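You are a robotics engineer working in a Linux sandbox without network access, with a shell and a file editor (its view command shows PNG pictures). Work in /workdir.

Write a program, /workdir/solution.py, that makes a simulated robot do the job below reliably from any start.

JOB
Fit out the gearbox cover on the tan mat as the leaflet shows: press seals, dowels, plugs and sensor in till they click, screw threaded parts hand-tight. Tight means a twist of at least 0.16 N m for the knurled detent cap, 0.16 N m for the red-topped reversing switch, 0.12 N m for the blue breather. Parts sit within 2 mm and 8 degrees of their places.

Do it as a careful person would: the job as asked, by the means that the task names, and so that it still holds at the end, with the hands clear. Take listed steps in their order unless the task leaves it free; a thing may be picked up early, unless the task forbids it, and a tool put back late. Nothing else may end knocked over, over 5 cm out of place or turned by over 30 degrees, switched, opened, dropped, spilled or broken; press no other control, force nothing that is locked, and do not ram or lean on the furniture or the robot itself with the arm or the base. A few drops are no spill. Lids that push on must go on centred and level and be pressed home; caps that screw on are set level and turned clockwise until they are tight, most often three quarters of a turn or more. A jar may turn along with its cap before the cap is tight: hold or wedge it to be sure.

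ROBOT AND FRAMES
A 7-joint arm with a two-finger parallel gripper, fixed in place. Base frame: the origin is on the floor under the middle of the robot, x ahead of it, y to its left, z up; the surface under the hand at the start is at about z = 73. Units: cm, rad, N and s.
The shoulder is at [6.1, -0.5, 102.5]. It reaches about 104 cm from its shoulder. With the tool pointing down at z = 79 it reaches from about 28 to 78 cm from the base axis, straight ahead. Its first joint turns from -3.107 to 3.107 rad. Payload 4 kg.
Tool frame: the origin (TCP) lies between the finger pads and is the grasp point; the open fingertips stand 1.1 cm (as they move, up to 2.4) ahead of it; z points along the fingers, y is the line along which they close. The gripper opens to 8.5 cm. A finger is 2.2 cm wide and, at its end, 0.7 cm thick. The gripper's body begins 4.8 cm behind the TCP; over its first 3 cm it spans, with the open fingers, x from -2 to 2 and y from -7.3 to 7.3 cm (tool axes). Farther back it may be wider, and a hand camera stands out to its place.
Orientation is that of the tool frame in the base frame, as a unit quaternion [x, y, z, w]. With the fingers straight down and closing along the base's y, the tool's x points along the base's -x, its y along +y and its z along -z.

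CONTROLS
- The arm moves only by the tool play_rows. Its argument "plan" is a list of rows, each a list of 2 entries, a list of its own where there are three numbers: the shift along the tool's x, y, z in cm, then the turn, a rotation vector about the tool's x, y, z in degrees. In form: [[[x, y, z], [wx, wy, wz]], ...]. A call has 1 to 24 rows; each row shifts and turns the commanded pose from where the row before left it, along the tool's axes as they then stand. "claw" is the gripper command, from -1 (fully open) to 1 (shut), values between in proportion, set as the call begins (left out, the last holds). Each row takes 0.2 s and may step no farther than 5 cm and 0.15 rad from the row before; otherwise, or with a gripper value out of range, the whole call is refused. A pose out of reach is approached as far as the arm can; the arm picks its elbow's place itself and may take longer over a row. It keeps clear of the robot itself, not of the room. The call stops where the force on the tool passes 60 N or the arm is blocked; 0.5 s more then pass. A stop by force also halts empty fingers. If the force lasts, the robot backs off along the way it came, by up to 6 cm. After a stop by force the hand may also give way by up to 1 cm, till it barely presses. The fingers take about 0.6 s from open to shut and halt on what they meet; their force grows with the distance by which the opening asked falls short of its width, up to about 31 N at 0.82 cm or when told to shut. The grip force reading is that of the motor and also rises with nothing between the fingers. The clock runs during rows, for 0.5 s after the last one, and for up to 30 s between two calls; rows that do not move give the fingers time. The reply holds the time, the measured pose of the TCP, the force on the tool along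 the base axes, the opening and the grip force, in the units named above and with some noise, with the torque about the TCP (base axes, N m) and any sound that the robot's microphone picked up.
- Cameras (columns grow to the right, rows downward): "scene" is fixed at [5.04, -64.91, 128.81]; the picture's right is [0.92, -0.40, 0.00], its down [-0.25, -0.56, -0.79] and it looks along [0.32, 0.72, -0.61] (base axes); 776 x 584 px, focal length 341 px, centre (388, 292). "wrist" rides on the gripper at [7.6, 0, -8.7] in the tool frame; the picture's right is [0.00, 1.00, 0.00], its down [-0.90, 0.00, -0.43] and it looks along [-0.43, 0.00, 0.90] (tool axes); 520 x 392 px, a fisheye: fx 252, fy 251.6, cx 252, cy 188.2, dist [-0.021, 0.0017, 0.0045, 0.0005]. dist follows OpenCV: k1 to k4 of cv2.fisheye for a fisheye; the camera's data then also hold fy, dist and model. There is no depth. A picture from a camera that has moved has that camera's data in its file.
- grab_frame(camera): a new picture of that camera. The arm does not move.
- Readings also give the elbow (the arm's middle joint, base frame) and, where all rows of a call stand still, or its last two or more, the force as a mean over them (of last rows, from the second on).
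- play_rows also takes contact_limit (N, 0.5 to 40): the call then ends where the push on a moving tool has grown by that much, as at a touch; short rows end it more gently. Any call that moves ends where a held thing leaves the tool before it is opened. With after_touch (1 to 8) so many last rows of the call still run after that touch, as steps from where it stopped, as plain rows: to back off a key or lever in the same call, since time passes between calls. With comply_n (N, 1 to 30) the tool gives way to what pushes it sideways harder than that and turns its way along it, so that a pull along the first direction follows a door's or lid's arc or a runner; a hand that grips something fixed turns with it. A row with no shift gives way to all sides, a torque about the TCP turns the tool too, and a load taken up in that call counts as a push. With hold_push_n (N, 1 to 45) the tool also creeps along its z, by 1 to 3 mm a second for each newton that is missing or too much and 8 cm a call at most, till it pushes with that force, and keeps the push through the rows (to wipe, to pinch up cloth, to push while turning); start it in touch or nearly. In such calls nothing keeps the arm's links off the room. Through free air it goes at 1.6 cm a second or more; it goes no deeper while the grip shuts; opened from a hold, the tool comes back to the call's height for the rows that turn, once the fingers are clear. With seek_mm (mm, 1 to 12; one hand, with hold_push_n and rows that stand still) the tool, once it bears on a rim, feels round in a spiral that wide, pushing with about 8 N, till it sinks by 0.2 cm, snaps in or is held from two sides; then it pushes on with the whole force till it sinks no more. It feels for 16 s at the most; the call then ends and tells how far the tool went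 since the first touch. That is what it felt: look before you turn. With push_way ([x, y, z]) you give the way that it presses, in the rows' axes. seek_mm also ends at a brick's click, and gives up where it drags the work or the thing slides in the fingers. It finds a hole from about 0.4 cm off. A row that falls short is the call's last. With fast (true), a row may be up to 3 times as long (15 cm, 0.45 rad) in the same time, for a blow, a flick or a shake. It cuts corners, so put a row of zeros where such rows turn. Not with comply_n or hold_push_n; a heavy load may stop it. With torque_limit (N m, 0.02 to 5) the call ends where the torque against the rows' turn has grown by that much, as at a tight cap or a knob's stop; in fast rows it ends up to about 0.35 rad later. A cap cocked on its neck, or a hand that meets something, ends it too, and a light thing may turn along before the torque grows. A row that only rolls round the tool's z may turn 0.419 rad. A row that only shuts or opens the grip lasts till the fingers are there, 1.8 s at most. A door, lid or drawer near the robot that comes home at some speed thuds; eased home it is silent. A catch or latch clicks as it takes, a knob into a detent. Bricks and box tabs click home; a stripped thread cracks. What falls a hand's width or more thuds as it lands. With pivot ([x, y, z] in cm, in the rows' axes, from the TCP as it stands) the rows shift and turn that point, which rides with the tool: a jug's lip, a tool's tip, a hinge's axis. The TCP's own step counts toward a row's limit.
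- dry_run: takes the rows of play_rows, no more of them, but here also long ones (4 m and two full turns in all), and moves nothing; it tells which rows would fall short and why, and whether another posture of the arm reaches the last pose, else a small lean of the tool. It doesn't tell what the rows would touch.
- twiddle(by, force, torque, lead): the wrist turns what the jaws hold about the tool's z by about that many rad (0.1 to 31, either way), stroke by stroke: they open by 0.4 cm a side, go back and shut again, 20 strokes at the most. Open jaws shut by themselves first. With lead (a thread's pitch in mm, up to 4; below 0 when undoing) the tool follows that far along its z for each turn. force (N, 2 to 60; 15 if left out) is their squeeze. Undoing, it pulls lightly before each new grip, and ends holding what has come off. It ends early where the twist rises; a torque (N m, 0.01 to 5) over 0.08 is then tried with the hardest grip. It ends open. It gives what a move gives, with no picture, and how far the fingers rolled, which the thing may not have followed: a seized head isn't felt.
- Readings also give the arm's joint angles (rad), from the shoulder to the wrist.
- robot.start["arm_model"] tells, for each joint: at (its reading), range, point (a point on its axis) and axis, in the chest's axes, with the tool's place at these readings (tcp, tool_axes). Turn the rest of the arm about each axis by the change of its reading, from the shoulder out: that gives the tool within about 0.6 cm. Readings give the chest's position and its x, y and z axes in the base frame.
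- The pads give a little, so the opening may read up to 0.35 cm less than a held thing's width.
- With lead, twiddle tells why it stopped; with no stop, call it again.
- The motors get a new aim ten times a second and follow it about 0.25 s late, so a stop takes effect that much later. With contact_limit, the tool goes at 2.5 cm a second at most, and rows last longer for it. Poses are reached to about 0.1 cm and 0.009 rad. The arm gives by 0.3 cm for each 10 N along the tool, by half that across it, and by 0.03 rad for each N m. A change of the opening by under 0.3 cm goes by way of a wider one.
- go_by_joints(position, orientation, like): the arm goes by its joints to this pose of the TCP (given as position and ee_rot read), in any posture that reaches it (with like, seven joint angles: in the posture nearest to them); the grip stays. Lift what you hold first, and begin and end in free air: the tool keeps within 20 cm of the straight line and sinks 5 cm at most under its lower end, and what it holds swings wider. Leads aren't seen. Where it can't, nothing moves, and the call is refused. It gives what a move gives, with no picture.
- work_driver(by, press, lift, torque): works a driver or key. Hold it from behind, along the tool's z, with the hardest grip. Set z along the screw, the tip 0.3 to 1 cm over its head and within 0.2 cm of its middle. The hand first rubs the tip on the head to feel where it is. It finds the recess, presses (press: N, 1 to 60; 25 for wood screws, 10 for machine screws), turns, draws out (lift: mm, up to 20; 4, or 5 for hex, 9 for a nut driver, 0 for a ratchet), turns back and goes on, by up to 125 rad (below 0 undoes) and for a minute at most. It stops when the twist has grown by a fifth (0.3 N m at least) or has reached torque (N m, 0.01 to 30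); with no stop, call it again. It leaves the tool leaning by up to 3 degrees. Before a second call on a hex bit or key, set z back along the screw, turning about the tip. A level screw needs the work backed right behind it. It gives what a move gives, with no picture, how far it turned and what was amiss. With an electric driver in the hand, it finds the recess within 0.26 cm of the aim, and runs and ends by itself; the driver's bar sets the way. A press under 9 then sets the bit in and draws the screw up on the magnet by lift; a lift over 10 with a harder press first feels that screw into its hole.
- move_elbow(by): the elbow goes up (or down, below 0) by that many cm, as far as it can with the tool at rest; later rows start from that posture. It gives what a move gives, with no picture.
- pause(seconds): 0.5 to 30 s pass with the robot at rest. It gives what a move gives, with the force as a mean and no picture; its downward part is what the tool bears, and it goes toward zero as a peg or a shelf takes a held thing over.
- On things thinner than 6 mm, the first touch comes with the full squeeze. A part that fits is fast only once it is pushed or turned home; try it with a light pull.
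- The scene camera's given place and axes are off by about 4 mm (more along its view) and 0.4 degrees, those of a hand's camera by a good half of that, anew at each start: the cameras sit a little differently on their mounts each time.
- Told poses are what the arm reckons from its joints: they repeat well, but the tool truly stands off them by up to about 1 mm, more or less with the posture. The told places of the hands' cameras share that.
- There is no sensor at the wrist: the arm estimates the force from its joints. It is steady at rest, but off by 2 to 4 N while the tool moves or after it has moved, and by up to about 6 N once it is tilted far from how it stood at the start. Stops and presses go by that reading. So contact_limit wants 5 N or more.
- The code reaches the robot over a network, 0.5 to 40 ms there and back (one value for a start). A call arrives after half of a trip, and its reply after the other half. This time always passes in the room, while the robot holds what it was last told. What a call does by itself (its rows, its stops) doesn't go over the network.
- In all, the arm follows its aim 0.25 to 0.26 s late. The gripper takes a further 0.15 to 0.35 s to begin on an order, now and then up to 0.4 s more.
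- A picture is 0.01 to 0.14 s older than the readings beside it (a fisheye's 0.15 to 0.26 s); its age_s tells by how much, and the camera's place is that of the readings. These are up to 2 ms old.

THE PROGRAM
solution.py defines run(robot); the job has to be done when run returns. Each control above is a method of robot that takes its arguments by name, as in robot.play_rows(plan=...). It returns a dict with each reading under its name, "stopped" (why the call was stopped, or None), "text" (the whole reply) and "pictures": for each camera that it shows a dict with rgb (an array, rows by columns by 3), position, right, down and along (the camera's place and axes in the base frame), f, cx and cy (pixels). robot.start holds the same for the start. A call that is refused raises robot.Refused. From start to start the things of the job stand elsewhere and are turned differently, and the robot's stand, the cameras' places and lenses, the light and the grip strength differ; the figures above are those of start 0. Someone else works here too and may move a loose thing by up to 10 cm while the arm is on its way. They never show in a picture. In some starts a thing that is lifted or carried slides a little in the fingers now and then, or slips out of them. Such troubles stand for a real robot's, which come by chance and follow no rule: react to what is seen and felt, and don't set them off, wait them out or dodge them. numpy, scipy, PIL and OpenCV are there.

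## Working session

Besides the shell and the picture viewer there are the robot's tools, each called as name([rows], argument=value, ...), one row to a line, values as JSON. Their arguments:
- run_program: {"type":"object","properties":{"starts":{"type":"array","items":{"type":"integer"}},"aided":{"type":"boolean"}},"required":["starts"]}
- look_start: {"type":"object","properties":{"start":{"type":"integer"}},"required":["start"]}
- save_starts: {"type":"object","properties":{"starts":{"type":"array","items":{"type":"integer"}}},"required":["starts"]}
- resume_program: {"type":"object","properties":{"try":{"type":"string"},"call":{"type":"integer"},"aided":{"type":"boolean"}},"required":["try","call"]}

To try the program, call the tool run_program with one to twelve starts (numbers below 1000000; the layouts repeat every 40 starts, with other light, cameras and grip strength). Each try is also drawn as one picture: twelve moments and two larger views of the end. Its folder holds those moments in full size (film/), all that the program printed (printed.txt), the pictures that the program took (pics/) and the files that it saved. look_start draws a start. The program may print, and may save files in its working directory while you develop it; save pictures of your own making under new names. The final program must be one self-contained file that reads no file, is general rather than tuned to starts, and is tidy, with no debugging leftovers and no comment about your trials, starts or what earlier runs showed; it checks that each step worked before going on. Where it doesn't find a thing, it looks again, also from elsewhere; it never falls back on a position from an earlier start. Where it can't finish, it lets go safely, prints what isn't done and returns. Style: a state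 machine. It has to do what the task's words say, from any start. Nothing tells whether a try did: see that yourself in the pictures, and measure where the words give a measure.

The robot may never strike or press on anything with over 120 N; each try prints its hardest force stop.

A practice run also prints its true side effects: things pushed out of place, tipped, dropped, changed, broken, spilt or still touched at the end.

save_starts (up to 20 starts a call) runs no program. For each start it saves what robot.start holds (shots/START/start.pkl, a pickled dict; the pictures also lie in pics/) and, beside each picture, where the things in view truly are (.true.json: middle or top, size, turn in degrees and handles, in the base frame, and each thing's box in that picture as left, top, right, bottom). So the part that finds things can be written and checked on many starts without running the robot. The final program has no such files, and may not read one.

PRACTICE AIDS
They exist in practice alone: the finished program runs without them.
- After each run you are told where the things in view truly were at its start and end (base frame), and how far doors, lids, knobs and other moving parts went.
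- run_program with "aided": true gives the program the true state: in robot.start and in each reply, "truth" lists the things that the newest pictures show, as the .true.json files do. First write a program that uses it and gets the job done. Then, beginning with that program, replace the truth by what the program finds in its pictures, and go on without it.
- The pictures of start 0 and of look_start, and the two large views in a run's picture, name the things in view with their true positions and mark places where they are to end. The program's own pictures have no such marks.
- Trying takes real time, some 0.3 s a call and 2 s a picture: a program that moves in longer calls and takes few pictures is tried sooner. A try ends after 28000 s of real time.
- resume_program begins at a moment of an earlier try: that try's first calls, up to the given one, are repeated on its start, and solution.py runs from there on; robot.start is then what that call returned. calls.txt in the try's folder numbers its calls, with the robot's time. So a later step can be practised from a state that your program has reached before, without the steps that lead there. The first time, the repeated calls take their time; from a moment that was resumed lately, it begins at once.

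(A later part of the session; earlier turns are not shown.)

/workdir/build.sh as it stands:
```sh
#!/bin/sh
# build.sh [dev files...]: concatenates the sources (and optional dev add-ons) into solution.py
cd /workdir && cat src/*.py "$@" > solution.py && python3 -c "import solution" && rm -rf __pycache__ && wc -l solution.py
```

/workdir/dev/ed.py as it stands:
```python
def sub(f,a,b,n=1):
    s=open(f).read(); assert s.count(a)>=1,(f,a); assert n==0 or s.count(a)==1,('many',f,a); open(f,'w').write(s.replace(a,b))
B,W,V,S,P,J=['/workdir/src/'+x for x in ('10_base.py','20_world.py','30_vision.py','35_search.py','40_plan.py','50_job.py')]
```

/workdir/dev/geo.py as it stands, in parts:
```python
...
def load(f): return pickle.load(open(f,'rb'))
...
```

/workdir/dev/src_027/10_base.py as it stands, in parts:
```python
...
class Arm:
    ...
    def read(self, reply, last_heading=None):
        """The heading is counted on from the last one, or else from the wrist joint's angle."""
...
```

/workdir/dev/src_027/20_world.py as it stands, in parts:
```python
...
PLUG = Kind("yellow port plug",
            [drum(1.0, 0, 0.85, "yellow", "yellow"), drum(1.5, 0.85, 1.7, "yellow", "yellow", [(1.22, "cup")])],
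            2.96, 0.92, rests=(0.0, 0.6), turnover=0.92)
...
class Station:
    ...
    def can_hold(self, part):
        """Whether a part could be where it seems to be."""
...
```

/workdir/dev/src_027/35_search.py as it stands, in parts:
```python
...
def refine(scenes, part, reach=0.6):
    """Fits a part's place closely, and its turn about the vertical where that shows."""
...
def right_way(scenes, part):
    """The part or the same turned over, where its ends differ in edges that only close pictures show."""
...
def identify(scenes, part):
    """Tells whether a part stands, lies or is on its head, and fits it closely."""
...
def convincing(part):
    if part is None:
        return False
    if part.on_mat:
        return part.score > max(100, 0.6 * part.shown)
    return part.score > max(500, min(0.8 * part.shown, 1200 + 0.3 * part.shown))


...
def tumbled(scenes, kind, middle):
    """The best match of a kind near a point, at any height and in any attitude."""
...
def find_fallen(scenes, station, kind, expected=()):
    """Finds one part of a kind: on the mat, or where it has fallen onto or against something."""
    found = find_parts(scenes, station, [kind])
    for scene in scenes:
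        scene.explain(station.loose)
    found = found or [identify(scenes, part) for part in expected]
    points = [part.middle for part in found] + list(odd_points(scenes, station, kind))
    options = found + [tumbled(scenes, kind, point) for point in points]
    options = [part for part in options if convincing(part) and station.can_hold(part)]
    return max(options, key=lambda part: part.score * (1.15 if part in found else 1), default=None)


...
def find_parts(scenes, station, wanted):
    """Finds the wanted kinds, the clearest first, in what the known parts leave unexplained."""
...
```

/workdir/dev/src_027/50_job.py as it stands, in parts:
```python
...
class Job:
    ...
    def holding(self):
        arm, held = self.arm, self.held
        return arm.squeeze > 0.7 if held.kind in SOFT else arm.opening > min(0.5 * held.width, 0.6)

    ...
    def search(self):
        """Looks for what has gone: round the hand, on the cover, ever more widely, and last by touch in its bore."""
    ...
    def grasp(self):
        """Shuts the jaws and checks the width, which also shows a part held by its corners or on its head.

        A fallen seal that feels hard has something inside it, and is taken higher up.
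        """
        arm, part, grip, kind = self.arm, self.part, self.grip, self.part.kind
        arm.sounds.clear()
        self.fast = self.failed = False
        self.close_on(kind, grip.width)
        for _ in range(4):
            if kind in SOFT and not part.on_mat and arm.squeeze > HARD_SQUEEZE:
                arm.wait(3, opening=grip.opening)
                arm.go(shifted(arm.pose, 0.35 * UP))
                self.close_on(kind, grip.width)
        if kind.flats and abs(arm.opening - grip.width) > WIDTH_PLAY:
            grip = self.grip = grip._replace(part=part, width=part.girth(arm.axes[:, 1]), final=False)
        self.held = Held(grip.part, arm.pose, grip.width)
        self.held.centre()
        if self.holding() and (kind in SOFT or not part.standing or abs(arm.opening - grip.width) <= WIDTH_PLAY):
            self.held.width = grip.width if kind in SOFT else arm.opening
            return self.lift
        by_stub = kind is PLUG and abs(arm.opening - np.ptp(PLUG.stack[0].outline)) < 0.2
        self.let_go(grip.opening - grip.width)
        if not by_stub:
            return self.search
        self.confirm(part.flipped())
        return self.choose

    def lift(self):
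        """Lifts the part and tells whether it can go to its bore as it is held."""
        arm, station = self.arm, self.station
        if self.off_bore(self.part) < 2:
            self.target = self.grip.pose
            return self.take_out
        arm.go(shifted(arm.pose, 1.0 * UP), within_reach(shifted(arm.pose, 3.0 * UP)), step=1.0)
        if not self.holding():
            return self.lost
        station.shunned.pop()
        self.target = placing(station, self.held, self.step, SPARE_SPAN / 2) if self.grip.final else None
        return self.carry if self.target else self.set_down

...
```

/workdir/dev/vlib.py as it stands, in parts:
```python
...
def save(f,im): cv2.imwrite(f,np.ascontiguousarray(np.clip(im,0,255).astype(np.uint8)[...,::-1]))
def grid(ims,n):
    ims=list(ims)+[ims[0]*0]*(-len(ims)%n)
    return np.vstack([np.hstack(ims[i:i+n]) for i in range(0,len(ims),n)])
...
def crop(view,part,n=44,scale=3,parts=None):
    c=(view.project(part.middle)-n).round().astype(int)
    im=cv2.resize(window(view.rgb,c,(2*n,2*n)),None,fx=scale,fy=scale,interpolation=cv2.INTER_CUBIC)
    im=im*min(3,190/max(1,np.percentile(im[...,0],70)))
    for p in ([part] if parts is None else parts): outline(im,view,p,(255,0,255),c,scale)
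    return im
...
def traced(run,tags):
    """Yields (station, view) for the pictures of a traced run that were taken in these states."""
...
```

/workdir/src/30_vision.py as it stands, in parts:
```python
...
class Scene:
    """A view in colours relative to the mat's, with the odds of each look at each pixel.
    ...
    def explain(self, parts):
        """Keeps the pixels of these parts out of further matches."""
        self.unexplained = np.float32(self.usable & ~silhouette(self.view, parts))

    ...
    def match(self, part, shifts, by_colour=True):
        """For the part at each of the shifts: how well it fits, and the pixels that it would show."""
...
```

```bash
cd /workdir; for r in 186 279 192; do echo "== $r"; grep -nE '^(search|inspect|sweep|GAVE|choose)|missing|TRUE|DROP|picture' runs/027_start$r/log.txt | grep -vE 'picture' | cut -c1-230 | awk 'NR<=34'; done
```

```text
== 186
27:  missing [] odd []
29:choose large ball bearing/large sw -0 tilt 18 j [0.3, 1.1, 0.0, 0.4, -0.0, 1.2, 0.0]
51:search large ball bearing/large sw -15 tilt 15 j [1.0, 0.8, 0.1, 1.4, 0.0, 0.6, -0.3]
67:  missing [] odd []
68:choose large ball bearing/large sw 91 tilt 12 j [0.2, 1.0, -0.4, 0.9, 0.1, 1.3, 1.6]
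69:  TRUE [([43.8, 56.9, 73.8], 0)]
106:choose small ball bearing/small sw 0 tilt -0 j [0.8, 1.0, 0.0, 1.0, -0.0, 1.2, 0.0]
122:  DROP cover at [64.3 36.8 83. ] local [ 4.3 -4.4 83. ] tilt 18
132:search small ball bearing/small sw 9 tilt 17 j [0.5, 0.8, -0.0, 1.2, -0.1, 0.9, 0.2]
147:  missing [] odd [('small ball b', [65.0, 37.3, 79.2], [-0.04, -0.03, 1.0], 9282, 5826)]
148:choose small ball bearing/small sw 91 tilt 12 j [0.2, 1.0, -0.4, 0.9, 0.1, 1.3, 1.6]
149:  TRUE [([65.0, 37.4, 79.2], 0)]
170:inspect small ball bearing/small sw -15 tilt -3 j [0.6, 0.7, 0.1, 1.7, -0.1, 0.8, -0.2]
175:  missing [] odd []
176:choose small ball bearing/small sw 64 tilt 11 j [-0.1, 0.6, -0.5, 2.0, 0.2, 0.6, 1.1]
177:  TRUE [([45.5, 24.8, 73.7], 0)]
202:search small ball bearing/small sw -0 tilt -0 j [0.6, 1.0, -0.0, 0.9, 0.0, 1.3, -0.0]
217:  missing [] odd [('small ball b', [52.2, 28.7, 74.7], [0.54, 0.84, 0.0], 6902, 5617), ('black speed ', [45.7, 33.3, 74.2], [-0.87, 0.47, -0.14], 5971, 3901)]
218:choose small ball bearing/small sw 91 tilt 12 j [0.2, 1.0, -0.5, 0.9, 0.2, 1.3, 1.5]
219:  TRUE [([52.1, 28.8, 74.7], 90)]
220:inspect small ball bearing/small sw 91 tilt 12 j [0.2, 1.0, -0.5, 0.9, 0.2, 1.3, 1.5]
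225:  missing [] odd [('black speed ', [45.7, 33.3, 74.2], [-0.87, 0.47, -0.14], 5971, 3901), ('small ball b', [52.5, 29.3, 74.8], [0.61, -0.52, 0.6], 1952, 1341)]
226:choose small ball bearing/small sw 63 tilt 12 j [0.0, 0.7, -0.5, 1.7, 0.2, 0.8, 1.0]
227:  TRUE [([52.1, 28.8, 74.7], 90)]
228:sweep small ball bearing/small sw 63 tilt 12 j [0.0, 0.7, -0.5, 1.7, 0.2, 0.8, 1.0]
233:search small ball bearing/small sw 12 tilt 0 j [0.5, 0.8, -0.1, 1.5, 0.1, 0.9, 0.1]
258:  missing [] odd [('black speed ', [45.7, 33.3, 74.2], [-0.87, 0.47, -0.14], 5971, 3901), ('small ball b', [49.8, 31.3, 74.7], [0.68, 0.73, 0.0], 6460, 5932)]
259:choose small ball bearing/small sw 0 tilt 18 j [0.3, 1.1, 0.1, 0.4, -0.1, 1.2, 0.0]
260:  TRUE [([49.8, 31.4, 74.7], 90)]
261:inspect small ball bearing/small sw 0 tilt 18 j [0.3, 1.1, 0.1, 0.4, -0.1, 1.2, 0.0]
266:  missing [] odd [('black speed ', [45.7, 33.3, 74.2], [-0.87, 0.47, -0.14], 5971, 3901), ('small ball b', [50.6, 31.7, 74.7], [-0.44, 0.55, 0.71], 1592, 1101)]
267:choose small ball bearing/small sw 63 tilt 12 j [0.1, 0.7, -0.5, 1.7, 0.1, 0.7, 1.1]
268:  TRUE [([49.8, 31.4, 74.7], 90)]
269:sweep small ball bearing/small sw 63 tilt 12 j [0.1, 0.7, -0.5, 1.7, 0.1, 0.7, 1.1]
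== 279
27:  missing [] odd []
29:choose large ball bearing/large sw -0 tilt 18 j [0.1, 1.1, 0.1, 0.4, -0.1, 1.2, 0.0]
68:choose small ball bearing/small sw -0 tilt 0 j [0.5, 0.8, 0.0, 1.4, -0.0, 1.0, 0.0]
82:search small ball bearing/small sw 0 tilt 0 j [0.1, 0.8, 0.1, 1.5, -0.1, 0.8, 0.1]
97:  missing [] odd []
98:choose small ball bearing/small sw 91 tilt 12 j [-0.1, 0.9, -0.4, 1.1, 0.1, 1.2, 1.6]
99:  TRUE [([59.4, -5.8, 73.7], 0)]
115:  DROP cover at [49.7 27.5 81. ] local [-2.5 14.3 81. ] tilt 18
125:search small ball bearing/small sw 2 tilt 18 j [0.6, 0.5, 0.0, 1.9, -0.1, 0.5, 0.1]
141:  missing [] odd [('small ball b', [50.6, 27.7, 77.0], [0.02, 0.03, 1.0], 7849, 4713)]
142:choose small ball bearing/small sw 91 tilt 12 j [-0.1, 0.9, -0.3, 1.1, 0.0, 1.2, 1.7]
143:  TRUE [([50.6, 27.8, 76.9], 0)]
164:inspect small ball bearing/small sw 15 tilt 1 j [0.7, 0.6, 0.0, 2.0, -0.0, 0.6, 0.3]
169:  missing [] odd []
170:choose small ball bearing/small sw 65 tilt 12 j [0.1, 0.5, -0.5, 2.1, 0.0, 0.5, 1.3]
171:  TRUE [([36.5, 28.0, 73.7], 0)]
212:choose large oil seal/large sw 0 tilt 0 j [0.4, 0.9, -0.1, 1.1, 0.0, 1.1, -0.0]
228:  DROP mat at [37.2 30.7 77.5] local [-9.2 25.4 77.5] tilt 23
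247:inspect large oil seal/large sw -15 tilt -0 j [0.9, 0.8, -0.1, 1.6, 0.1, 0.8, -0.3]
252:  missing [] odd []
253:choose large oil seal/large sw 63 tilt 12 j [0.3, 0.7, -0.7, 1.8, 0.3, 0.7, 0.9]
254:  TRUE [([38.4, 32.0, 73.6], 0)]
297:choose small oil seal/small sw 0 tilt 0 j [0.4, 0.8, -0.1, 1.4, 0.1, 1.0, -0.1]
314:  DROP cover at [50.2 23.8 82. ] local [-4.9 11.3 82. ] tilt 9
333:inspect small oil seal/small sw 15 tilt 12 j [-0.3, 0.8, -0.1, 1.4, -0.0, 0.7, 0.3]
338:  missing ['small oil seal'] odd []
339:search small oil seal/small sw 62 tilt 12 j [-0.6, 0.8, -0.3, 1.4, 0.1, 0.9, 1.1]
386:GAVE UP it was not found
387:  missing [] odd []
399:choose detent plunger/detent sw 91 tilt 12 j [-0.2, 1.0, -0.5, 1.1, 0.2, 1.2, 1.5]
418:  DROP cover at [63.8 22.3 84. ] local [ 3.7  0.6 84. ] tilt 0
428:search detent plunger/detent sw -7 tilt 0 j [0.4, 0.9, 0.1, 1.0, -0.1, 1.3, -0.1]
443:  missing [] odd []
444:choose detent plunger/detent sw 91 tilt 12 j [-0.2, 0.9, -0.4, 1.1, 0.2, 1.2, 1.6]
== 192
27:  missing [] odd []
29:choose large ball bearing/large sw -0 tilt 12 j [0.2, 1.1, 0.1, 0.5, -0.1, 1.3, 0.0]
47:  DROP cover at [49.1 35.5 81.5] local [ 2.7 10.4 81.5] tilt 13
57:search large ball bearing/large sw -11 tilt 13 j [0.8, 0.6, 0.2, 1.6, -0.1, 0.7, -0.1]
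73:  missing [] odd [('large ball b', [50.4, 38.8, 77.0], [0.11, 0.79, 0.61], 5178, 4310)]
74:choose large ball bearing/large sw 91 tilt 12 j [0.0, 0.8, -0.3, 1.3, -0.0, 1.1, 1.7]
75:  TRUE [([50.5, 39.3, 76.0], 50)]
93:search large ball bearing/large sw 40 tilt -15 j [0.8, 1.0, 0.0, 0.9, 0.1, 1.4, 0.6]
119:  missing [] odd [('large ball b', [50.7, 39.5, 77.0], [0.14, 0.62, 0.77], 7220, 5356)]
120:choose large ball bearing/large sw -0 tilt 12 j [0.3, 1.1, 0.4, 0.5, -0.4, 1.3, 0.1]
121:  TRUE [([50.7, 40.2, 75.7], 35)]
135:search large ball bearing/large sw 36 tilt 5 j [0.7, 0.8, 0.1, 1.3, -0.2, 0.9, 0.8]
195:  missing ['large ball bearing'] odd []
204:search large ball bearing/large sw 0 tilt 0 j [0.7, 0.7, 0.1, 1.5, -0.1, 0.9, 0.1]
220:  missing [] odd [('large ball b', [50.4, 40.0, 76.8], [0.4, 0.28, 0.87], 7821, 6729)]
221:choose large ball bearing/large sw 91 tilt 12 j [0.0, 0.8, -0.3, 1.3, 0.0, 1.1, 1.7]
222:  TRUE [([50.4, 40.9, 74.6], 0)]
235:search large ball bearing/large sw -8 tilt 0 j [0.8, 0.9, 0.2, 1.2, -0.2, 1.1, -0.0]
285:  missing ['large ball bearing'] odd []
294:search large ball bearing/large sw -0 tilt -0 j [0.7, 0.7, 0.0, 1.5, -0.0, 0.9, 0.0]
354:GAVE UP it was not found
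355:  missing [] odd []
357:choose small ball bearing/small sw -0 tilt 12 j [0.7, 0.7, 0.0, 1.6, -0.0, 0.7, 0.0]
397:GAVE UP the part below it is not in
399:choose small oil seal/small sw -0 tilt 0 j [0.6, 0.8, 0.1, 1.3, -0.1, 1.0, 0.1]
413:search small oil seal/small sw -0 tilt 0 j [0.1, 0.9, 0.2, 1.4, -0.2, 0.9, 0.1]
428:  missing [] odd []
429:choose small oil seal/small sw 92 tilt 12 j [0.0, 0.8, -0.3, 1.3, 0.0, 1.1, 1.7]
430:  TRUE [([56.0, -0.3, 73.6], 0)]
431:inspect small oil seal/small sw 92 tilt 12 j [0.0, 0.8, -0.3, 1.3, 0.0, 1.1, 1.7]
437:  missing [] odd []
438:choose small oil seal/small sw 63 tilt 12 j [-0.4, 0.6, -0.2, 1.8, -0.2, 0.7, 1.4]
439:  TRUE [([56.0, -0.3, 73.6], 0)]
491:choose detent plunger/detent sw 92 tilt 12 j [0.0, 0.8, -0.2, 1.3, -0.1, 1.1, 1.7]
```

```bash
cd /workdir; cat > dev/empties.py <<'E'
import glob,re,numpy as np
for f in sorted(glob.glob('runs/02[0-9]_*/log.txt')):
    L=open(f).read().split('\n'); seq=[]; step=None; true=None
    def flush(end):
        if sum(s[0]!='ok' for s in seq)>=2: print(f.split('/')[1],step[:22],end,' '.join(f"{s[0]}{s[1]}{'' if s[2] is None else f'~{s[2]:.1f}'}" for s in seq).replace(', ',',')[:420])
    for i,l in enumerate(L):
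        if l.startswith('next_step'): flush('GAVE' if any('GAVE' in x for x in L[max(0,i-3):i]) else 'done'); seq=[]
        if l.startswith('choose'): step=l[7:].split(' sw')[0]
        if l.startswith('  TRUE'):
            try: true=[np.array(t[0]) for t in eval(l[7:])]
            except Exception: true=None
        if l.startswith('  part'):
            p=np.array([float(v) for v in re.search(r'\[(.*?)\]',l).group(1).split()])
            nxt=[x.split()[0] for x in L[i:i+25] if re.match('[a-z]',x)][:2]
            seq.append(('ok' if nxt[1:]==['lift'] else 'E' if nxt[0]=='grasp' else 'B',p.round().astype(int).tolist(),min((np.linalg.norm((t-p)[:2]) for t in true),default=None) if true else None))
E
python dev/empties.py
```

```text
020_start160 large ball bearing/lar done B[46,58,73] B[54,26,76]~0.3 B[52,7,73]~0.0
020_start160 small ball bearing/sma done B[65,-5,73]~17.3 B[67,9,73]~0.1
020_start160 large oil seal/large done B[21,37,73]~53.9 B[54,2,74]~0.1 B[52,1,73]~0.1
020_start160 small oil seal/small done B[79,5,73]~27.8 B[34,36,73]~0.0
020_start160 detent plunger/detent done B[86,14,73]~56.6 B[66,-6,73]~52.6
020_start160 green detent spring/de done B[71,-12,73]~60.5 B[72,10,74]~1.3 B[59,-3,73]~0.1
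020_start160 blue breather/vent done B[88,4,73]~30.1 B[69,-6,74]~1.8 B[51,5,73]~0.0
020_start160 hollow dowel/dowel 2 done B[44,36,73]~3.9 B[59,6,73]~0.0
020_start160 yellow port plug/port  done B[32,41,73]~19.0 B[42,19,73]~0.1
020_start160 yellow port plug/port  done B[47,14,73]~0.0 B[78,-2,73]~0.1
020_start160 yellow port plug/port  done B[63,1,74]~0.9 B[59,0,75]~0.5 B[64,-6,75]~0.1 B[58,-4,73]~0.1
020_start161 large ball bearing/lar done B[60,34,73] B[66,29,73]~0.1
020_start161 small ball bearing/sma done B[59,-17,73]~47.0 B[58,-12,78]~0.2 B[57,-29,73]~0.1
020_start161 large oil seal/large done B[46,36,73]~65.5 B[54,-24,74]~1.2 B[39,-36,74]~0.1 B[32,-32,73]~0.1
020_start161 blue breather/vent done B[39,1,73]~16.1 B[42,3,74]~1.8 B[46,34,74]~1.6 B[47,32,74]~1.7 B[48,33,73]~0.0
020_start161 hollow dowel/dowel 1 done B[58,28,73]~10.9 B[50,-16,73]~0.1 B[50,-16,74]~0.2 B[51,-30,73]~0.1
020_start161 yellow port plug/port  done B[37,17,73]~10.0 B[38,29,73]~0.2
020_start161 yellow port plug/port  done B[58,25,73]~0.2 B[55,24,75]~0.5 B[57,26,74]~0.6 B[57,27,73]~0.1 B[60,22,75]~0.1 B[51,25,73]~0.1
020_start162 large oil seal/large done B[29,54,73] B[43,36,77]~0.1 B[37,48,73]~0.0
020_start162 detent plunger/detent done B[82,23,73]~50.9 B[57,3,73]~49.1
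020_start162 green detent spring/de done B[66,9,73]~49.0 B[64,5,74]~1.1 B[62,-4,73]~0.1
020_start162 knurled detent cap/det GAVE B[34,24,73]~40.2 B[58,4,73]~0.1 B[57,3,73]~0.2 B[57,3,73]~0.1 B[57,4,73]~0.2 B[57,3,73]~0.2 B[57,3,73]~0.2 B[57,3,73]~0.1 B[57,3,73]~0.2 B[62,11,74]~0.4 B[55,5,73]~0.1 B[55,5,73]~0.2 B[55,5,73]~0.1 B[55,5,73]~0.2 B[55,5,73]~0.2 B[55,5,73]~0.2 B[55,5,73]~0.2 B[55,6,73]~0.2 B[55,5,73]~0.2
020_start162 red-topped reversing done B[66,3,73]~10.4 B[44,47,74]~1.0 B[38,49,73]~0.0 B[38,49,73]~0.1
020_start162 hollow dowel/dowel 2 done B[32,30,73]~19.9 B[58,12,74]~1.0 B[67,3,73]~0.1
020_start162 yellow port plug/port  done B[29,33,73]~49.0 B[41,49,73]~0.1
020_start162 yellow port plug/port  done B[30,43,73]~0.1 B[70,6,73]~0.2
020_start163 small ball bearing/sma done B[39,-29,73] B[45,-32,73]~0.2 B[63,6,73]~0.2
020_start163 large oil seal/large done B[42,16,73]~23.7 B[63,1,73]~0.2
020_start163 small oil seal/small done B[58,-52,73]~53.0 B[61,-19,77]~0.3 B[41,-27,73]~0.1
020_start163 green detent spring/de done B[59,-36,73]~20.0 B[52,-25,76]~0.2 B[41,-27,73]~0.1
020_start163 black speed sensor/sen done B[39,-38,73]~11.0 B[41,-31,74]~1.9 B[44,-37,74]~2.4 B[41,-37,74]~2.6 B[43,-47,74]~2.4 B[43,-47,74]~2.4 B[43,-47,74]~2.4 B[37,-40,74]~1.9 B[42,-41,73]~1.0
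020_start163 hollow dowel/dowel 1 GAVE B[44,-19,73]~21.0 B[63,-16,77]~1.0 B[62,-16,77]~1.1
020_start163 yellow port plug/port  done B[51,17,73]~32.8 B[81,6,73]~0.2
020_start165 large ball bearing/lar done B[46,41,73] B[55,39,73]~0.0 B[41,38,73]~13.7 B[42,38,73]~0.0
020_start165 large oil seal/large done B[40,47,73]~9.2 B[42,44,74]~0.1 B[44,46,74]~0.1 B[36,30,73]~0.1
020_start165 detent plunger/detent done B[61,0,73]~39.2 B[66,19,76]~1.9 B[55,4,74]~1.7 B[69,-11,73]~0.1
020_start165 green detent spring/de done B[72,-3,73]~8.5 B[49,35,74]~1.4 B[43,40,73]~0.1
020_start165 blue breather/vent done B[88,7,73]~55.6 B[71,-7,73]~54.8
020_start165 red-topped reversing done B[85,13,73]~49.4 B[71,-7,73]~54.9
020_start165 black speed sensor/sen done B[67,1,73]~45.6 B[67,1,73]~0.9
020_start165 hollow dowel/dowel 1 done B[49,12,73]~20.5 B[65,-5,73]~0.1 B[61,1,73]~0.1
020_start165 hollow dowel/dowel 2 done B[51,10,74]~1.1 B[59,-3,73]~0.1
020_start165 yellow port plug/port  done B[33,40,73]~17.8 B[38,22,73]~0.2
020_start165 yellow port plug/port  done B[42,17,73]~0.1 B[69,22,77]~0.7 B[71,-6,73]~0.2
020_start165 yellow port plug/port  done B[63,-3,74]~0.6 B[59,25,78]~0.6 B[42,14,73]~0.1 B[42,14,73]~0.2
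020_start167 large oil seal/large done B[40,41,73] B[78,1,74]~1.4 B[50,39,74]~0.2 B[44,33,73]~0.1
020_start167 detent plunger/detent done B[90,6,73]~53.1 B[68,10,77]~2.0 B[45,38,74]~1.7 B[46,37,73]~0.1
020_start167 blue breather/vent done B[63,1,73]~49.1 B[50,22,77]~1.8 B[45,30,74]~1.6 B[45,35,74]~1.8 B[46,35,73]~0.1
020_start167 red-topped reversing done B[67,-8,73]~48.0 B[47,41,74]~1.7 B[47,40,73]~0.0
020_start167 hollow dowel/dowel 1 GAVE B[59,7,73]~35.2 B[60,26,77]~1.2
020_start167 yellow port plug/port  done B[59,-3,73]~29.3 B[55,51,73]~0.1
020_start167 yellow port plug/port  done B[53,11,75]~0.1 B[72,-7,73]~0.1
020_start170 large ball bearing/lar done B[48,72,73] B[37,48,73]
020_start170 small ball bearing/sma done B[66,10,73] B[55,31,76]~0.2 B[37,48,73]~0.1
020_start170 small oil seal/small done B[58,16,73]~38.2 B[56,19,74]~0.2 B[53,16,75]~0.6 B[57,15,73]~0.2
020_start170 detent plunger/detent done B[68,2,73]~17.7 B[69,36,76]~0.2 B[55,17,73]~0.1
020_start170 blue breather/vent done B[78,15,73]~23.1 B[71,9,73]~18.5
020_start170 red-topped reversing done B[82,19,73]~26.9 B[52,49,76]~0.1 B[42,53,73]~0.1
020_start170 hollow dowel/dowel 2 done B[45,23,73]~30.6 B[39,55,74]~1.2 B[39,54,73]~0.1
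020_start170 yellow port plug/port  done B[33,37,73]~12.6 B[62,31,79]~0.1 B[34,60,73]~0.1
020_start170 yellow port plug/port  done B[63,10,73]~0.1 B[46,60,73]~0.2
020_start170 yellow port plug/port  done B[38,51,74]~0.8 B[38,51,73]~0.2
020_start172 large ball bearing/lar done B[52,42,73] B[65,19,76]~0.4 B[46,22,73]~0.1
020_start172 small ball bearing/sma done B[47,-2,73]~24.1 B[64,13,77]~0.1 B[46,22,73]~0.1
020_start172 large oil seal/large done B[51,32,73]~11.1 B[50,32,73]~0.0
020_start172 small oil seal/small done B[80,-17,73]~57.9 B[43,17,74]~0.0 B[43,24,73]~0.0
020_start172 blue breather/vent done B[49,-10,73]~34.4 B[42,-14,76]~0.2 B[60,-21,76]~0.1 B[52,-17,76]~0.3 B[66,-22,74]~1.7 B[55,-21,73]~0.1
020_start172 black speed sensor/sen done B[72,-21,73]~16.8 B[49,25,74]~2.3 B[50,34,73]~0.9
020_start172 hollow dowel/dowel 1 done B[49,3,73]~30.0 B[58,14,77]~1.1 B[58,14,77]~1.1 B[69,28,73]~0.1
020_start172 hollow dowel/dowel 2 done B[45,23,74]~1.0 B[49,31,73]~0.1
020_start172 yellow port plug/port  done B[76,42,73]~28.1 B[55,6,76]~0.2 B[46,6,73]~0.1
020_start177 small ball bearing/sma done B[75,4,73] B[54,38,77]~0.5 B[44,48,73]~0.2
020_start177 large oil seal/large done B[40,62,73]~14.0 B[44,49,74]~0.2 B[35,31,73]~0.2
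020_start177 small oil seal/small done B[66,0,73]~44.6 B[35,47,74]~0.2 B[36,32,74]~0.2 B[37,34,74]~0.2 B[37,33,74]~0.3 B[31,32,73]~0.2
020_start177 green detent spring/de done B[38,23,73]~11.4 B[45,50,73]~0.2
020_start177 knurled detent cap/det GAVE B[34,42,73]~14.3 B[75,21,75]~1.7
020_start177 hollow dowel/dowel 1 done B[53,15,73]~24.1 B[70,10,75]~1.1 B[28,39,73]~0.2
020_start177 hollow dowel/dowel 2 done B[59,4,73]~0.0 B[37,39,74]~1.2 B[35,45,73]~0.2
020_start177 yellow port plug/port  done B[40,28,73]~8.8 B[67,2,73]~0.1
020_start177 yellow port plug/port  done B[27,49,73]~0.2 B[41,39,73]~0.2
020_start179 large ball bearing/lar done B[57,55,73] B[68,14,76]~0.5 B[54,10,73]~0.1
020_start179 small ball bearing/sma done B[97,10,73]~42.3 B[54,15,73]~0.1
020_start179 small oil seal/small GAVE B[73,-7,73]~29.1 B[62,28,78]~0.2 B[39,41,74]~0.2 B[43,43,74]~0.1 B[42,44,74]~0.1 B[42,44,74]~0.1 B[43,44,74]~0.1 B[42,45,74]~0.1 B[44,42,74]~0.1 B[42,44,74]~0.1 B[43,44,74]~0.1 B[43,43,74]~0.1 B[43,43,74]~0.1 B[43,43,74]~0.1 B[43,44,74]~0.1 B[43,43,74]~0.1 B[42,44,74]~0.1 B[42,44,74]~0.1 B[42,44,74]~0.1 B[42,44,74]
020_start179 green detent spring/de done B[56,42,73]~13.0 B[57,34,76]~0.1 B[41,31,73]~0.1
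020_start179 knurled detent cap/det done B[48,35,73]~8.9 B[80,-2,73]~0.2 B[71,-8,73]~11.3
020_start179 blue breather/vent done B[77,8,74]~1.8 B[79,26,76]~1.4 B[40,38,76]~0.3 B[39,31,74]~1.8 B[47,35,73]~0.1 B[44,34,73]~0.1
020_start179 hollow dowel/dowel 2 done B[81,2,73]~48.5 B[55,32,76]~1.0 B[41,31,74]~1.0 B[47,35,73]~0.1
020_start179 yellow port plug/port  done B[59,4,73]~24.9 B[54,46,73]~0.0
020_start179 yellow port plug/port  done B[47,24,73]~0.1 B[88,-4,75]~0.1 B[62,-4,73]~0.1
020_start179 yellow port plug/port  done B[92,7,75]~0.2 B[44,36,75]~0.1 B[41,28,74]~0.8 B[45,35,73]~0.1
021_start200 detent plunger/detent done B[86,14,73] B[66,-6,73]
021_start200 blue breather/vent done B[88,4,73] B[68,-6,73]
021_start201 large ball bearing/lar done B[60,34,73] B[57,27,73]
021_start202 small oil seal/small done B[62,-4,73] B[52,34,77] B[38,49,73]
021_start202 detent plunger/detent done B[82,23,73] B[57,3,73]
021_start203 large oil seal/large done B[42,16,73] B[41,13,73]
021_start205 blue breather/vent done B[88,7,73] B[72,-7,73]
021_start205 red-topped reversing done B[85,13,73] B[72,-7,73]
021_start206 red-topped reversing done B[94,9,73] B[71,-4,73]
021_start206 black speed sensor/sen done B[85,4,73] B[71,-4,73]
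021_start207 detent plunger/detent done B[90,6,73] B[45,13,73]
021_start207 hollow dowel/dowel 2 done B[88,10,73] B[69,-9,73]
021_start208 small ball bearing/sma done B[25,-85,73] B[18,-52,73]
021_start209 small oil seal/small done B[79,21,73] B[68,10,73]
021_start209 knurled detent cap/det done B[41,68,73] B[36,58,73]
021_start210 large ball bearing/lar done B[48,72,73] B[37,48,73]
021_start210 small ball bearing/sma done B[66,10,73] B[73,7,73]
021_start210 blue breather/vent done B[78,15,73] B[71,8,73]
021_start210 red-topped reversing done B[82,19,73] B[71,8,73]
021_start228 detent plunger/detent done B[90,23,73] B[72,2,73]
021_start228 blue breather/vent done B[73,18,74] B[68,-5,73]
021_start237 large ball bearing/lar done B[49,69,73] B[34,51,73]
021_start237 knurled detent cap/det done B[47,76,73] B[34,51,73]
021_start237 red-topped reversing done B[82,23,73] B[70,15,73]
022_start206 red-topped reversing done B[94,9,73] B[72,-4,73]
022_start206 black speed sensor/sen done B[85,4,73] B[71,-4,73]
022_start211 yellow port plug/port  done B[16,34,73] B[24,30,74] B[31,46,73]
022_start212 small oil seal/small done B[80,-17,73] B[58,-22,73]
022_start212 yellow port plug/port  done B[77,42,73] B[61,35,73]
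022_start215 large oil seal/large done B[53,57,73] B[42,45,73]
022_start215 small oil seal/small done B[82,7,73] B[71,-7,73]
022_start220 red-topped reversing done B[83,16,73] B[67,-2,73]
022_start220 hollow dowel/dowel 2 done B[63,10,73] B[59,2,73]
022_start221 large oil seal/large done B[68,46,73] B[43,48,73]
022_start223 large ball bearing/lar done B[51,67,73] B[20,57,73]
022_start223 blue breather/vent done B[84,22,73] B[71,9,73]
022_start224 blue breather/vent done B[80,-3,73] B[71,-5,73]
022_start224 red-topped reversing done B[90,15,73] B[71,-6,73]
022_start226 large ball bearing/lar done B[49,67,73] B[42,51,73]
022_start226 red-topped reversing done B[89,26,73] B[72,9,73]
022_start226 black speed sensor/sen done B[50,31,73] B[45,25,73]
023_start227 hollow dowel/dowel 1 done B[38,43,73] B[39,50,73]
023_start230 blue breather/vent done B[76,28,73] B[69,9,73]
023_start230 red-topped reversing done B[57,19,73] B[58,19,73] B[58,19,73] B[58,20,73] B[58,20,73] B[58,20,73] B[58,20,73] B[58,20,73] B[58,20,73] B[58,20,73] B[65,9,73]
023_start230 yellow port plug/port  done B[13,50,73] B[27,37,75] B[24,50,73]
023_start233 small oil seal/small done B[81,19,73] B[59,13,73]
023_start233 detent plunger/detent done B[85,28,73] B[61,14,73]
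023_start233 green detent spring/de done B[54,21,73] B[54,21,73]
023_start233 knurled detent cap/det done B[50,71,73] B[45,76,76] B[48,21,75] B[56,16,76] B[60,13,76] B[61,12,76] B[61,13,76] B[61,12,76] B[53,15,73]
023_start233 blue breather/vent done B[88,23,73] B[61,13,73]
023_start233 red-topped reversing done B[67,23,73] B[58,15,73]
023_start238 large oil seal/large done B[39,73,73] B[30,61,73]
023_start238 small oil seal/small done B[83,29,73] B[48,24,73]
023_start238 red-topped reversing done B[77,17,73] B[56,16,73]
023_start239 small oil seal/small done B[85,1,73] B[68,-11,73]
023_start239 blue breather/vent done B[88,12,73] B[67,-6,73]
023_start244 detent plunger/detent done B[65,30,74] B[48,9,74] B[48,9,74] B[48,11,73]
023_start244 red-topped reversing done B[80,1,73] B[69,-2,74] B[48,8,73]
023_start244 black speed sensor/sen done B[68,-7,74] B[69,-6,73]
023_start249 small oil seal/small done B[79,21,73] B[75,15,73]
023_start249 knurled detent cap/det done B[41,68,73] B[36,58,73]
023_start253 small oil seal/small done B[84,-3,73] B[71,0,73]
023_start253 red-topped reversing done B[68,13,73] B[63,9,73] B[70,11,76] B[42,30,74] B[41,29,73]
023_start258 small ball bearing/sma done B[94,14,73] B[72,-5,73] B[72,-5,73]
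023_start258 blue breather/vent done B[86,14,73] B[70,-3,73]
023_start258 black speed sensor/sen done B[59,14,73] B[57,8,73]
023_start259 large ball bearing/lar done B[57,55,73] B[46,50,73]
023_start259 small ball bearing/sma done B[97,10,73] B[55,11,73]
023_start259 blue breather/vent done B[77,8,74] B[72,-9,73]
023_start259 hollow dowel/dowel 1 done B[48,13,73] B[51,22,73]
023_start260 red-topped reversing done B[83,16,73] B[61,1,73]
023_start260 hollow dowel/dowel 2 done B[63,10,73] B[58,2,73]
023_start262 small ball bearing/sma done B[70,-5,73] B[76,0,73]
023_start262 blue breather/vent done B[53,6,76] B[61,6,74] B[57,1,73]
023_start262 black speed sensor/sen done B[91,13,73] B[71,-5,73]
023_start262 yellow port plug/port  done B[28,27,73] B[42,48,73]
024_start180 black speed sensor/sen done B[77,8,74]~2.3 B[77,8,74]~2.4 ok[77,8,74]~2.2 ok[56,-1,74]~2.3 ok[60,-1,73]~0.8 ok[59,20,80]~1.1 ok[56,-2,74]~2.0 ok[61,-3,73]~0.8
024_start192 detent plunger/detent done ok[69,4,73]~6.3 ok[61,23,77]~1.9 ok[70,-3,74]~1.9 ok[70,-4,73]~0.1 E[66,14,73]~1.5 ok[68,11,74]~1.8 E[58,-2,74]~1.9 ok[58,-1,74]~1.9 ok[60,-2,74]~1.9 ok[59,-2,73]~0.1
027_start186 red-topped reversing GAVE ok[89,25,73]~57.7 ok[76,17,75]~1.5 B[49,32,73]~20.3 E[48,31,76]~20.3 E[47,32,76]~21.0 E[48,30,76]~19.0 E[48,30,76]~18.6 E[49,30,76]~19.1
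027_start192 large ball bearing/lar GAVE ok[45,45,73] ok[50,38,77]~1.1 E[51,39,76]~1.2 E[50,40,76]~1.2
027_start279 hollow dowel/dowel 2 GAVE ok[74,-5,73]~0.0 E[47,26,77]~2.0 E[48,25,78]~1.4 E[47,24,77]~2.1 E[47,26,77]~2.0 E[47,24,77]~1.9 E[48,26,77]~2.0 E[47,24,77]~1.9 E[47,23,77]~1.9 E[47,23,77]~1.9 E[48,26,77]~1.9 E[47,26,77]~2.0 E[47,24,77]~1.9 E[47,25,76]~2.0
```

```bash
cd /workdir; cat > dev/ratios.py <<'E'
import glob,re,numpy as np
n=0
for f in sorted(glob.glob('runs/02[1-9]_*/log.txt')):
    L=open(f).read().split('\n'); before=[]; state=None; last=None
    for i,l in enumerate(L):
        if re.match('[a-z]',l): last,state=state,l.split()[0]; kind=l.split(' ',1)[1][:12]
        if state=='set_down': before=[b for b in before if b[0]!=kind]
        if l.startswith('  missing'):
            odd=eval(l.split(' odd ')[1]); miss=eval(l[10:].split(' odd ')[0])
            if state=='inspect':
                a=[o for o in before if o[0]==kind]; b=[o for o in odd if o[0]==kind]
                if a:
                    n+=1; lost=any(m[:12]==kind for m in miss)
                    if lost or (b and a[-1][3]>1.6*b[-1][3]):
                        t=next((x for x in L[i:i+3] if 'TRUE' in x),'')
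                        print(f.split('/')[1],a[-1],'->',b[-1][1:] if b and not lost else 'LOST',t[6:70])
            before=odd
print(n)
E
python dev/ratios.py | sed 's/, /,/g' | cut -c1-200 | head -40
```

```text
022_start211 ('yellow port ',[23.9,30.9,74.3],[-0.47,0.68,0.56],3164,1797) -> ([23.8,30.9,74.3],[-0.5,0.66,0.56],1450,2052) 
023_start230 ('yellow port ',[27.0,37.2,73.8],[-0.0,-0.0,-1.0],8049,3948) -> ([27.1,37.2,73.9],[0.0,0.0,-1.0],3672,2076) 
023_start244 ('detent plung',[66.2,29.3,73.6],[0.82,-0.56,-0.12],3202,1995) -> ([66.1,29.4,73.6],[0.84,-0.53,-0.12],1480,996) 
023_start253 ('red-topped r',[69.7,11.2,74.6],[0.0,0.0,-1.0],7910,4007) -> ([69.7,11.2,74.6],[0.0,0.0,-1.0],3439,1566) 
024_start180 ('blue breathe',[37.4,33.5,74.2],[-0.07,1.0,0.0],6836,3501) -> ([37.4,33.5,74.2],[-0.03,1.0,0.0],3547,1837)  [([37.3,33.5,74.3],90)]
024_start180 ('hollow dowel',[71.7,20.4,73.7],[-0.41,0.91,0.0],2365,1666) -> ([71.6,20.4,73.7],[-0.41,0.91,0.0],1060,762)  [([41.5,31.2,77.3],0),([71.6,20.3,73.7],90)]
024_start181 ('hollow dowel',[54.8,33.5,73.7],[-0.1,0.99,0.0],3848,1770) -> ([54.8,33.5,73.7],[-0.1,0.99,0.0],1788,866)  [([54.8,33.5,73.7],90),([51.4,27.7,77.3],1)]
024_start183 ('hollow dowel',[72.2,32.3,73.7],[0.68,0.73,0.0],1930,1137) -> ([72.2,32.2,73.7],[0.68,0.73,0.0],633,719)  [([41.5,38.3,77.3],1),([72.1,32.2,73.7],90)]
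024_start184 ('red-topped r',[67.5,7.8,74.4],[0.68,0.73,0.0],4770,4116) -> ([67.4,7.8,74.4],[0.71,0.71,0.0],2535,2309)  [([67.4,8.0,74.3],90)]
024_start186 ('hollow dowel',[70.6,41.4,73.7],[0.68,0.73,0.0],1433,719) -> ([70.4,41.3,73.7],[0.38,0.92,0.0],886,470)  [([45.1,41.8,77.3],2),([70.3,41.3,74.2],144)]
024_start187 ('green detent',[63.3,32.2,73.7],[-0.57,0.82,0.0],3269,2163) -> ([63.3,32.2,73.7],[-0.6,0.8,0.0],1523,998)  [([63.3,32.2,73.7],90)]
024_start187 ('hollow dowel',[34.9,36.7,73.7],[0.84,0.54,0.0],2952,1754) -> ([34.9,36.6,73.7],[0.86,0.51,0.0],1586,851)  [([34.8,36.6,73.7],90),([38.0,34.7,77.3],1)]
024_start189 ('detent plung',[71.6,25.1,73.6],[0.9,0.41,-0.12],2099,1744) -> ([70.9,25.0,74.9],[-0.6,-0.31,0.74],1169,700)  [([70.1,24.8,74.0],80)]
024_start189 ('detent plung',[71.7,24.7,73.6],[-0.73,-0.68,-0.12],1984,1225) -> ([71.7,24.7,73.6],[0.57,0.81,-0.12],1055,658)  [([70.8,24.0,74.0],79)]
024_start189 ('hollow dowel',[54.8,12.2,73.7],[-0.73,0.68,0.0],3292,1959) -> ([54.8,12.3,73.7],[-0.71,0.71,0.0],942,578)  [([54.9,12.3,73.7],90),([45.0,27.6,77.3],0)]
024_start189 ('hollow dowel',[80.4,15.5,73.7],[-0.95,0.32,0.0],2011,1372) -> ([80.4,15.5,73.7],[-0.97,0.25,0.0],1246,854)  [([80.4,15.6,73.7],90),([45.0,27.6,77.3],0)]
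024_start190 ('green detent',[53.5,35.9,73.7],[-0.84,0.54,0.0],3300,2296) -> ([53.5,35.9,73.7],[-0.84,0.54,0.0],1680,1038)  [([53.5,35.9,73.7],90)]
024_start190 ('hollow dowel',[28.3,41.7,73.7],[-0.84,0.54,0.0],3474,1649) -> ([28.3,41.7,73.7],[-0.84,0.54,0.0],1878,885)  [([28.3,41.8,73.7],90),([30.9,34.7,77.3],0)]
027_start186 ('small ball b',[52.2,28.7,74.7],[0.54,0.84,0.0],6902,5617) -> ([52.5,29.3,74.8],[0.61,-0.52,0.6],1952,1341)  [([52.1,28.8,74.7],90)]
027_start186 ('small ball b',[49.8,31.3,74.7],[0.68,0.73,0.0],6460,5932) -> ([50.6,31.7,74.7],[-0.44,0.55,0.71],1592,1101)  [([49.8,31.4,74.7],90)]
027_start186 ('small ball b',[48.1,32.9,74.7],[0.75,0.66,0.0],2245,2731) -> ([48.8,33.5,74.8],[-0.54,0.65,0.54],940,592)  [([48.1,33.1,74.7],90)]
027_start186 ('red-topped r',[48.7,31.8,74.6],[0.0,0.0,-1.0],6206,4255) -> ([48.7,31.7,74.8],[0.66,0.31,-0.68],2398,1722)  [([56.6,13.0,74.3],90)]
027_start186 ('red-topped r',[48.5,30.9,74.6],[0.0,0.0,-1.0],6266,6541) -> ([48.6,30.9,74.6],[0.0,0.0,-1.0],1960,1988)  [([56.6,13.0,74.3],90)]
027_start186 ('red-topped r',[48.5,30.9,74.6],[0.0,0.0,-1.0],6579,6034) -> ([48.6,30.8,74.6],[0.0,0.0,-1.0],2126,2126)  [([56.6,13.0,74.3],90)]
027_start186 ('red-topped r',[48.5,30.5,74.6],[0.0,0.0,-1.0],6662,6089) -> ([48.6,30.2,74.6],[0.0,0.0,-1.0],1991,2157)  [([56.6,13.0,74.3],90)]
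027_start186 ('red-topped r',[49.0,30.8,74.6],[0.0,0.0,-1.0],8067,6801) -> ([48.9,30.1,74.9],[0.17,-0.31,-0.94],2273,2363)  [([56.6,13.0,74.3],90)]
027_start186 ('black speed ',[44.3,33.7,74.2],[-0.99,-0.07,-0.14],5832,4394) -> ([44.3,33.7,74.2],[-0.99,-0.07,-0.14],2954,2074)  [([44.3,33.0,74.1],100)]
027_start186 ('black speed ',[72.9,26.7,74.2],[0.5,0.85,-0.14],4614,4704) -> ([72.9,26.7,74.2],[0.5,0.85,-0.14],2601,2250)  [([72.2,27.2,74.1],97)]
027_start191 ('knurled dete',[77.2,18.0,74.7],[-0.2,-0.11,0.97],5641,3433) -> ([77.1,17.9,74.5],[0.71,-0.71,-0.0],2233,1636)  [([77.3,18.0,74.6],90)]
027_start191 ('yellow port ',[73.2,7.0,74.5],[-0.54,0.84,0.0],4524,3291) -> ([72.7,7.5,74.3],[0.66,-0.39,0.64],1913,1691)  [([52.5,19.9,77.3],0),([73.2,7.1,74.5],90),([61.8,28.1
027_start192 ('detent plung',[61.7,7.2,73.6],[-0.35,0.93,-0.12],3613,2092) -> ([61.7,7.3,73.6],[-0.38,0.92,-0.12],1849,957)  [([61.7,7.3,73.6],97)]
027_start274 ('green detent',[71.1,39.4,73.7],[-0.66,0.75,0.0],3260,2240) -> ([71.1,39.3,73.7],[-0.66,0.75,0.0],1663,1094)  [([71.1,39.3,73.7],90)]
027_start275 ('blue breathe',[74.8,23.0,74.1],[0.13,-0.93,0.34],6127,3273) -> ([74.7,23.0,74.1],[0.17,-0.92,0.34],3663,1851)  [([74.8,23.0,74.1],70)]
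027_start277 ('blue breathe',[36.4,46.8,74.2],[-0.38,-0.92,0.0],6359,3475) -> ([36.4,46.8,74.2],[-0.41,-0.91,0.0],3350,1881)  [([36.4,46.8,74.3],90)]
027_start279 ('hollow dowel',[76.1,19.4,73.9],[0.69,0.69,0.22],2098,1734) -> LOST 
027_start279 ('hollow dowel',[76.1,19.4,73.8],[0.7,0.7,0.13],2395,1678) -> LOST 
87
```

```bash
cd /workdir; export OMP_NUM_THREADS=1; cat > /tmp/t.py <<'E'
exec(open('/workdir/dev/vlib.py').read())
def show(t,p): print('  ',t,p and (p.middle.round(1).tolist(),p.axes[:,2].round(2).tolist(),round(p.score),round(p.shown),p.on_mat,convincing(p)))
ims=[]
for run,kind,near in (('027_start186','small ball bearing',(52.2,28.7,74.7)),('027_start279','hollow dowel',(76.1,19.4,73.9))):
    T=[(st,v) for st,v in traced('/workdir/runs/'+run,['inspect']) if v.x['step'][0]==kind and any(np.linalg.norm(p.middle-near)<.5 for p in st.loose)][:2]
    st=T[0][0]; part=min(st.loose,key=lambda p:np.linalg.norm(p.middle-near)); st.loose.remove(part)
    sc=[Scene(v,st) for _,v in T]
    print(run,[t['centre'] for t in T[0][1].truth if t['name']==kind])
    for p in find_parts(sc,st,[part.kind]): show('parts',p)
    for s in sc: s.explain(st.loose)
    show('same',refine(sc,part)); i=identify(sc,part); show('ident',i); show('tumb',tumbled(sc,part.kind,i.middle))
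    ims+=[crop(s.view,part,40,3) for s in sc]
save('/tmp/a.png',grid(ims,4))
E
python /tmp/t.py
```

```text
027_start186 [[52.1, 28.8, 74.7]]
   parts ([52.6, 29.1, 73.7], [0.0, 0.0, 1.0], 1663, 1367, np.True_, True)
   same ([52.2, 28.6, 74.7], [0.65, 0.76, 0.0], 1834, 1545, np.True_, True)
   ident ([52.6, 29.1, 73.7], [0.0, 0.0, 1.0], 1657, 1356, np.True_, True)
   tumb ([52.5, 29.3, 74.8], [0.59, -0.51, 0.62], 1923, 1354, np.True_, True)
027_start279 [[48.6, 24.1, 77.3], [76.0, 19.2, 73.7]]
   same ([75.9, 19.1, 73.9], [0.69, 0.69, 0.22], 305, 710, np.True_, False)
   ident ([75.9, 19.1, 73.7], [0.71, 0.71, 0.0], 331, 693, np.True_, False)
   tumb ([75.9, 19.1, 73.8], [0.69, 0.72, -0.13], 324, 696, np.True_, False)
```

View /tmp/a.png

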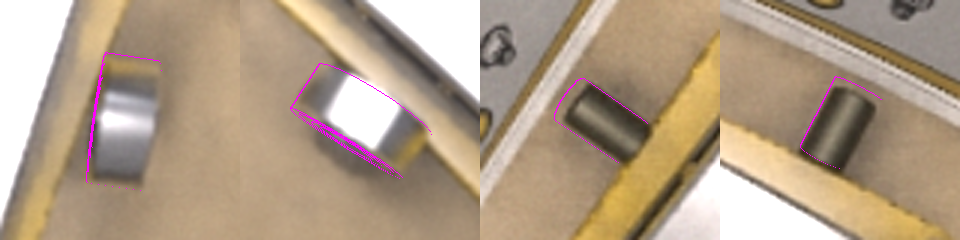

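```bash
cd /workdir; export OMP_NUM_THREADS=1; rm -f /tmp/insp.pkl; time python dev/ev_inspect.py > /tmp/insp_old.txt 2>&1; cat /tmp/insp_old.txt | cut -c1-110
```

```text
Still running in the background as job /tmp/bash_jobs.1000/8218c33fa314 (pid 12507).
```

```bash
cd /workdir; cat > /tmp/e.py <<'E'
exec(open('/workdir/dev/ed.py').read())
sub(S,'''    """Finds one part of a kind: on the mat, or where it has fallen onto or against something."""
''','''    """Finds one part of a kind: on the mat, or where it has fallen onto or against something.

    Less is asked of a fit that agrees with what was expected.
    """
''')
sub(S,'''    options = found + [tumbled(scenes, kind, point) for point in points]
    options = [part for part in options if convincing(part) and station.can_hold(part)]
    return max(options, key=lambda part: part.score * (1.15 if part in found else 1), default=None)
''','''    again = [right_way(scenes, refine(scenes, part)) for part in expected]
    options = list(filter(convincing, found + [tumbled(scenes, kind, point) for point in points]))
    options += [part for part in again if part.score > 0.3 * part.shown]
    return max(filter(station.can_hold, options), default=None,
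               key=lambda part: part.score * (1.15 if part in found else 1.1 if part in again else 1))
''')
sub(J,'''        by_stub = kind is PLUG''','''        if not self.holding():
            self.station.missed.append(part)
        by_stub = kind is PLUG''')
E
python /tmp/e.py; python - <<'E'
import pickle; print(len(pickle.load(open('/tmp/insp.pkl','rb'))))
E
```

```text
442
```

```bash
cd /workdir; cat /tmp/insp_old.txt | cut -c1-100; cat > /tmp/e.py <<'E'
exec(open('/workdir/dev/ed.py').read())
sub(J,'''        if not self.holding():
            self.station.missed.append(part)
        by_stub''','''        if not (self.holding() or part.on_mat):
            self.station.missed.append(part)
        by_stub''')
E
python /tmp/e.py; ./build.sh dev/trace.py; export OMP_NUM_THREADS=1; (nohup python dev/ev_inspect.py > /tmp/insp_new.txt 2>&1 &)
```

```text
442 cases 2.9s each; wrong:
28 18/104@362 lue breather z74.8 true 127 got 90 err 0.2 q 1.5
54 18/93@365 rsing switch z74.4 true 109 got 94 err 0.0 q 1.2
59 18/98@149 all oil seal z75.3 true 67 got 90 err 0.4 q 1.7
94 20/161@685 hollow dowel z74.1 true 64 got 90 err 0.1 q 1.9
97 20/161@903 ow port plug z73.8 true 180 got 0 err 0.1 q 1.6
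117 20/165@55 ball bearing z74.3 true 16 got 0 err 0.0 q 1.6
240 24/184@211 rge oil seal z74.8 true 16 got 0 err 0.1 q 1.7
241 24/184@247 rge oil seal z74.6 true 22 got 0 err 0.1 q 1.7
242 24/184@335 rge oil seal z74.5 true 19 got 0 err 0.1 q 1.8
243 24/184@382 rge oil seal z74.6 true 21 got 0 err 0.2 q 1.8
257 24/186@208 tent plunger z73.6 true 97 got 97 err 0.5 q 1.5
264 24/186@660 hollow dowel z74.2 true 144 got 90 err 0.1 q 1.9
279 24/189@301 tent plunger z74.0 true 80 got 42 err 0.9 q 1.7
280 24/189@331 tent plunger z74.0 true 79 got 97 err 1.1 q 1.6
308 24/192@374 tent plunger z74.5 true 60 got 41 err 0.2 q 1.4
309 24/192@404 tent plunger z74.5 true 61 got 97 err 0.2 q 1.9
321 25/264@117 rge oil seal z74.7 true 18 got 0 err 0.2 q 1.7
323 25/264@171 rge oil seal z74.7 true 21 got 0 err 0.2 q 1.6
334 25/272@226 rge oil seal z74.7 true 23 got 0 err 0.1 q 1.6
351 27/186@150 ball bearing z74.7 true 90 got 53 err 0.7 q 1.5
352 27/186@182 ball bearing z74.7 true 90 got 45 err 0.8 q 1.4
356 27/186@542 rsing switch z74.4 true 109 got 94 err 0.2 q 1.3
357 27/186@559 rsing switch z74.3 true 90 got 0 err 20.0 q 1.5
374 27/191@378 d detent cap z74.3 true 180 NONE
380 27/191@917 ow port plug z74.5 true 90 got 50 err 0.7 q 1.1
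395 27/192@1118 ow port plug z73.8 true 180 got 0 err 0.1 q 2.2
440 27/279@859 hollow dowel z73.7 true 90 NONE
441 27/279@877 hollow dowel z73.7 true 90 NONE
2094 solution.py
```

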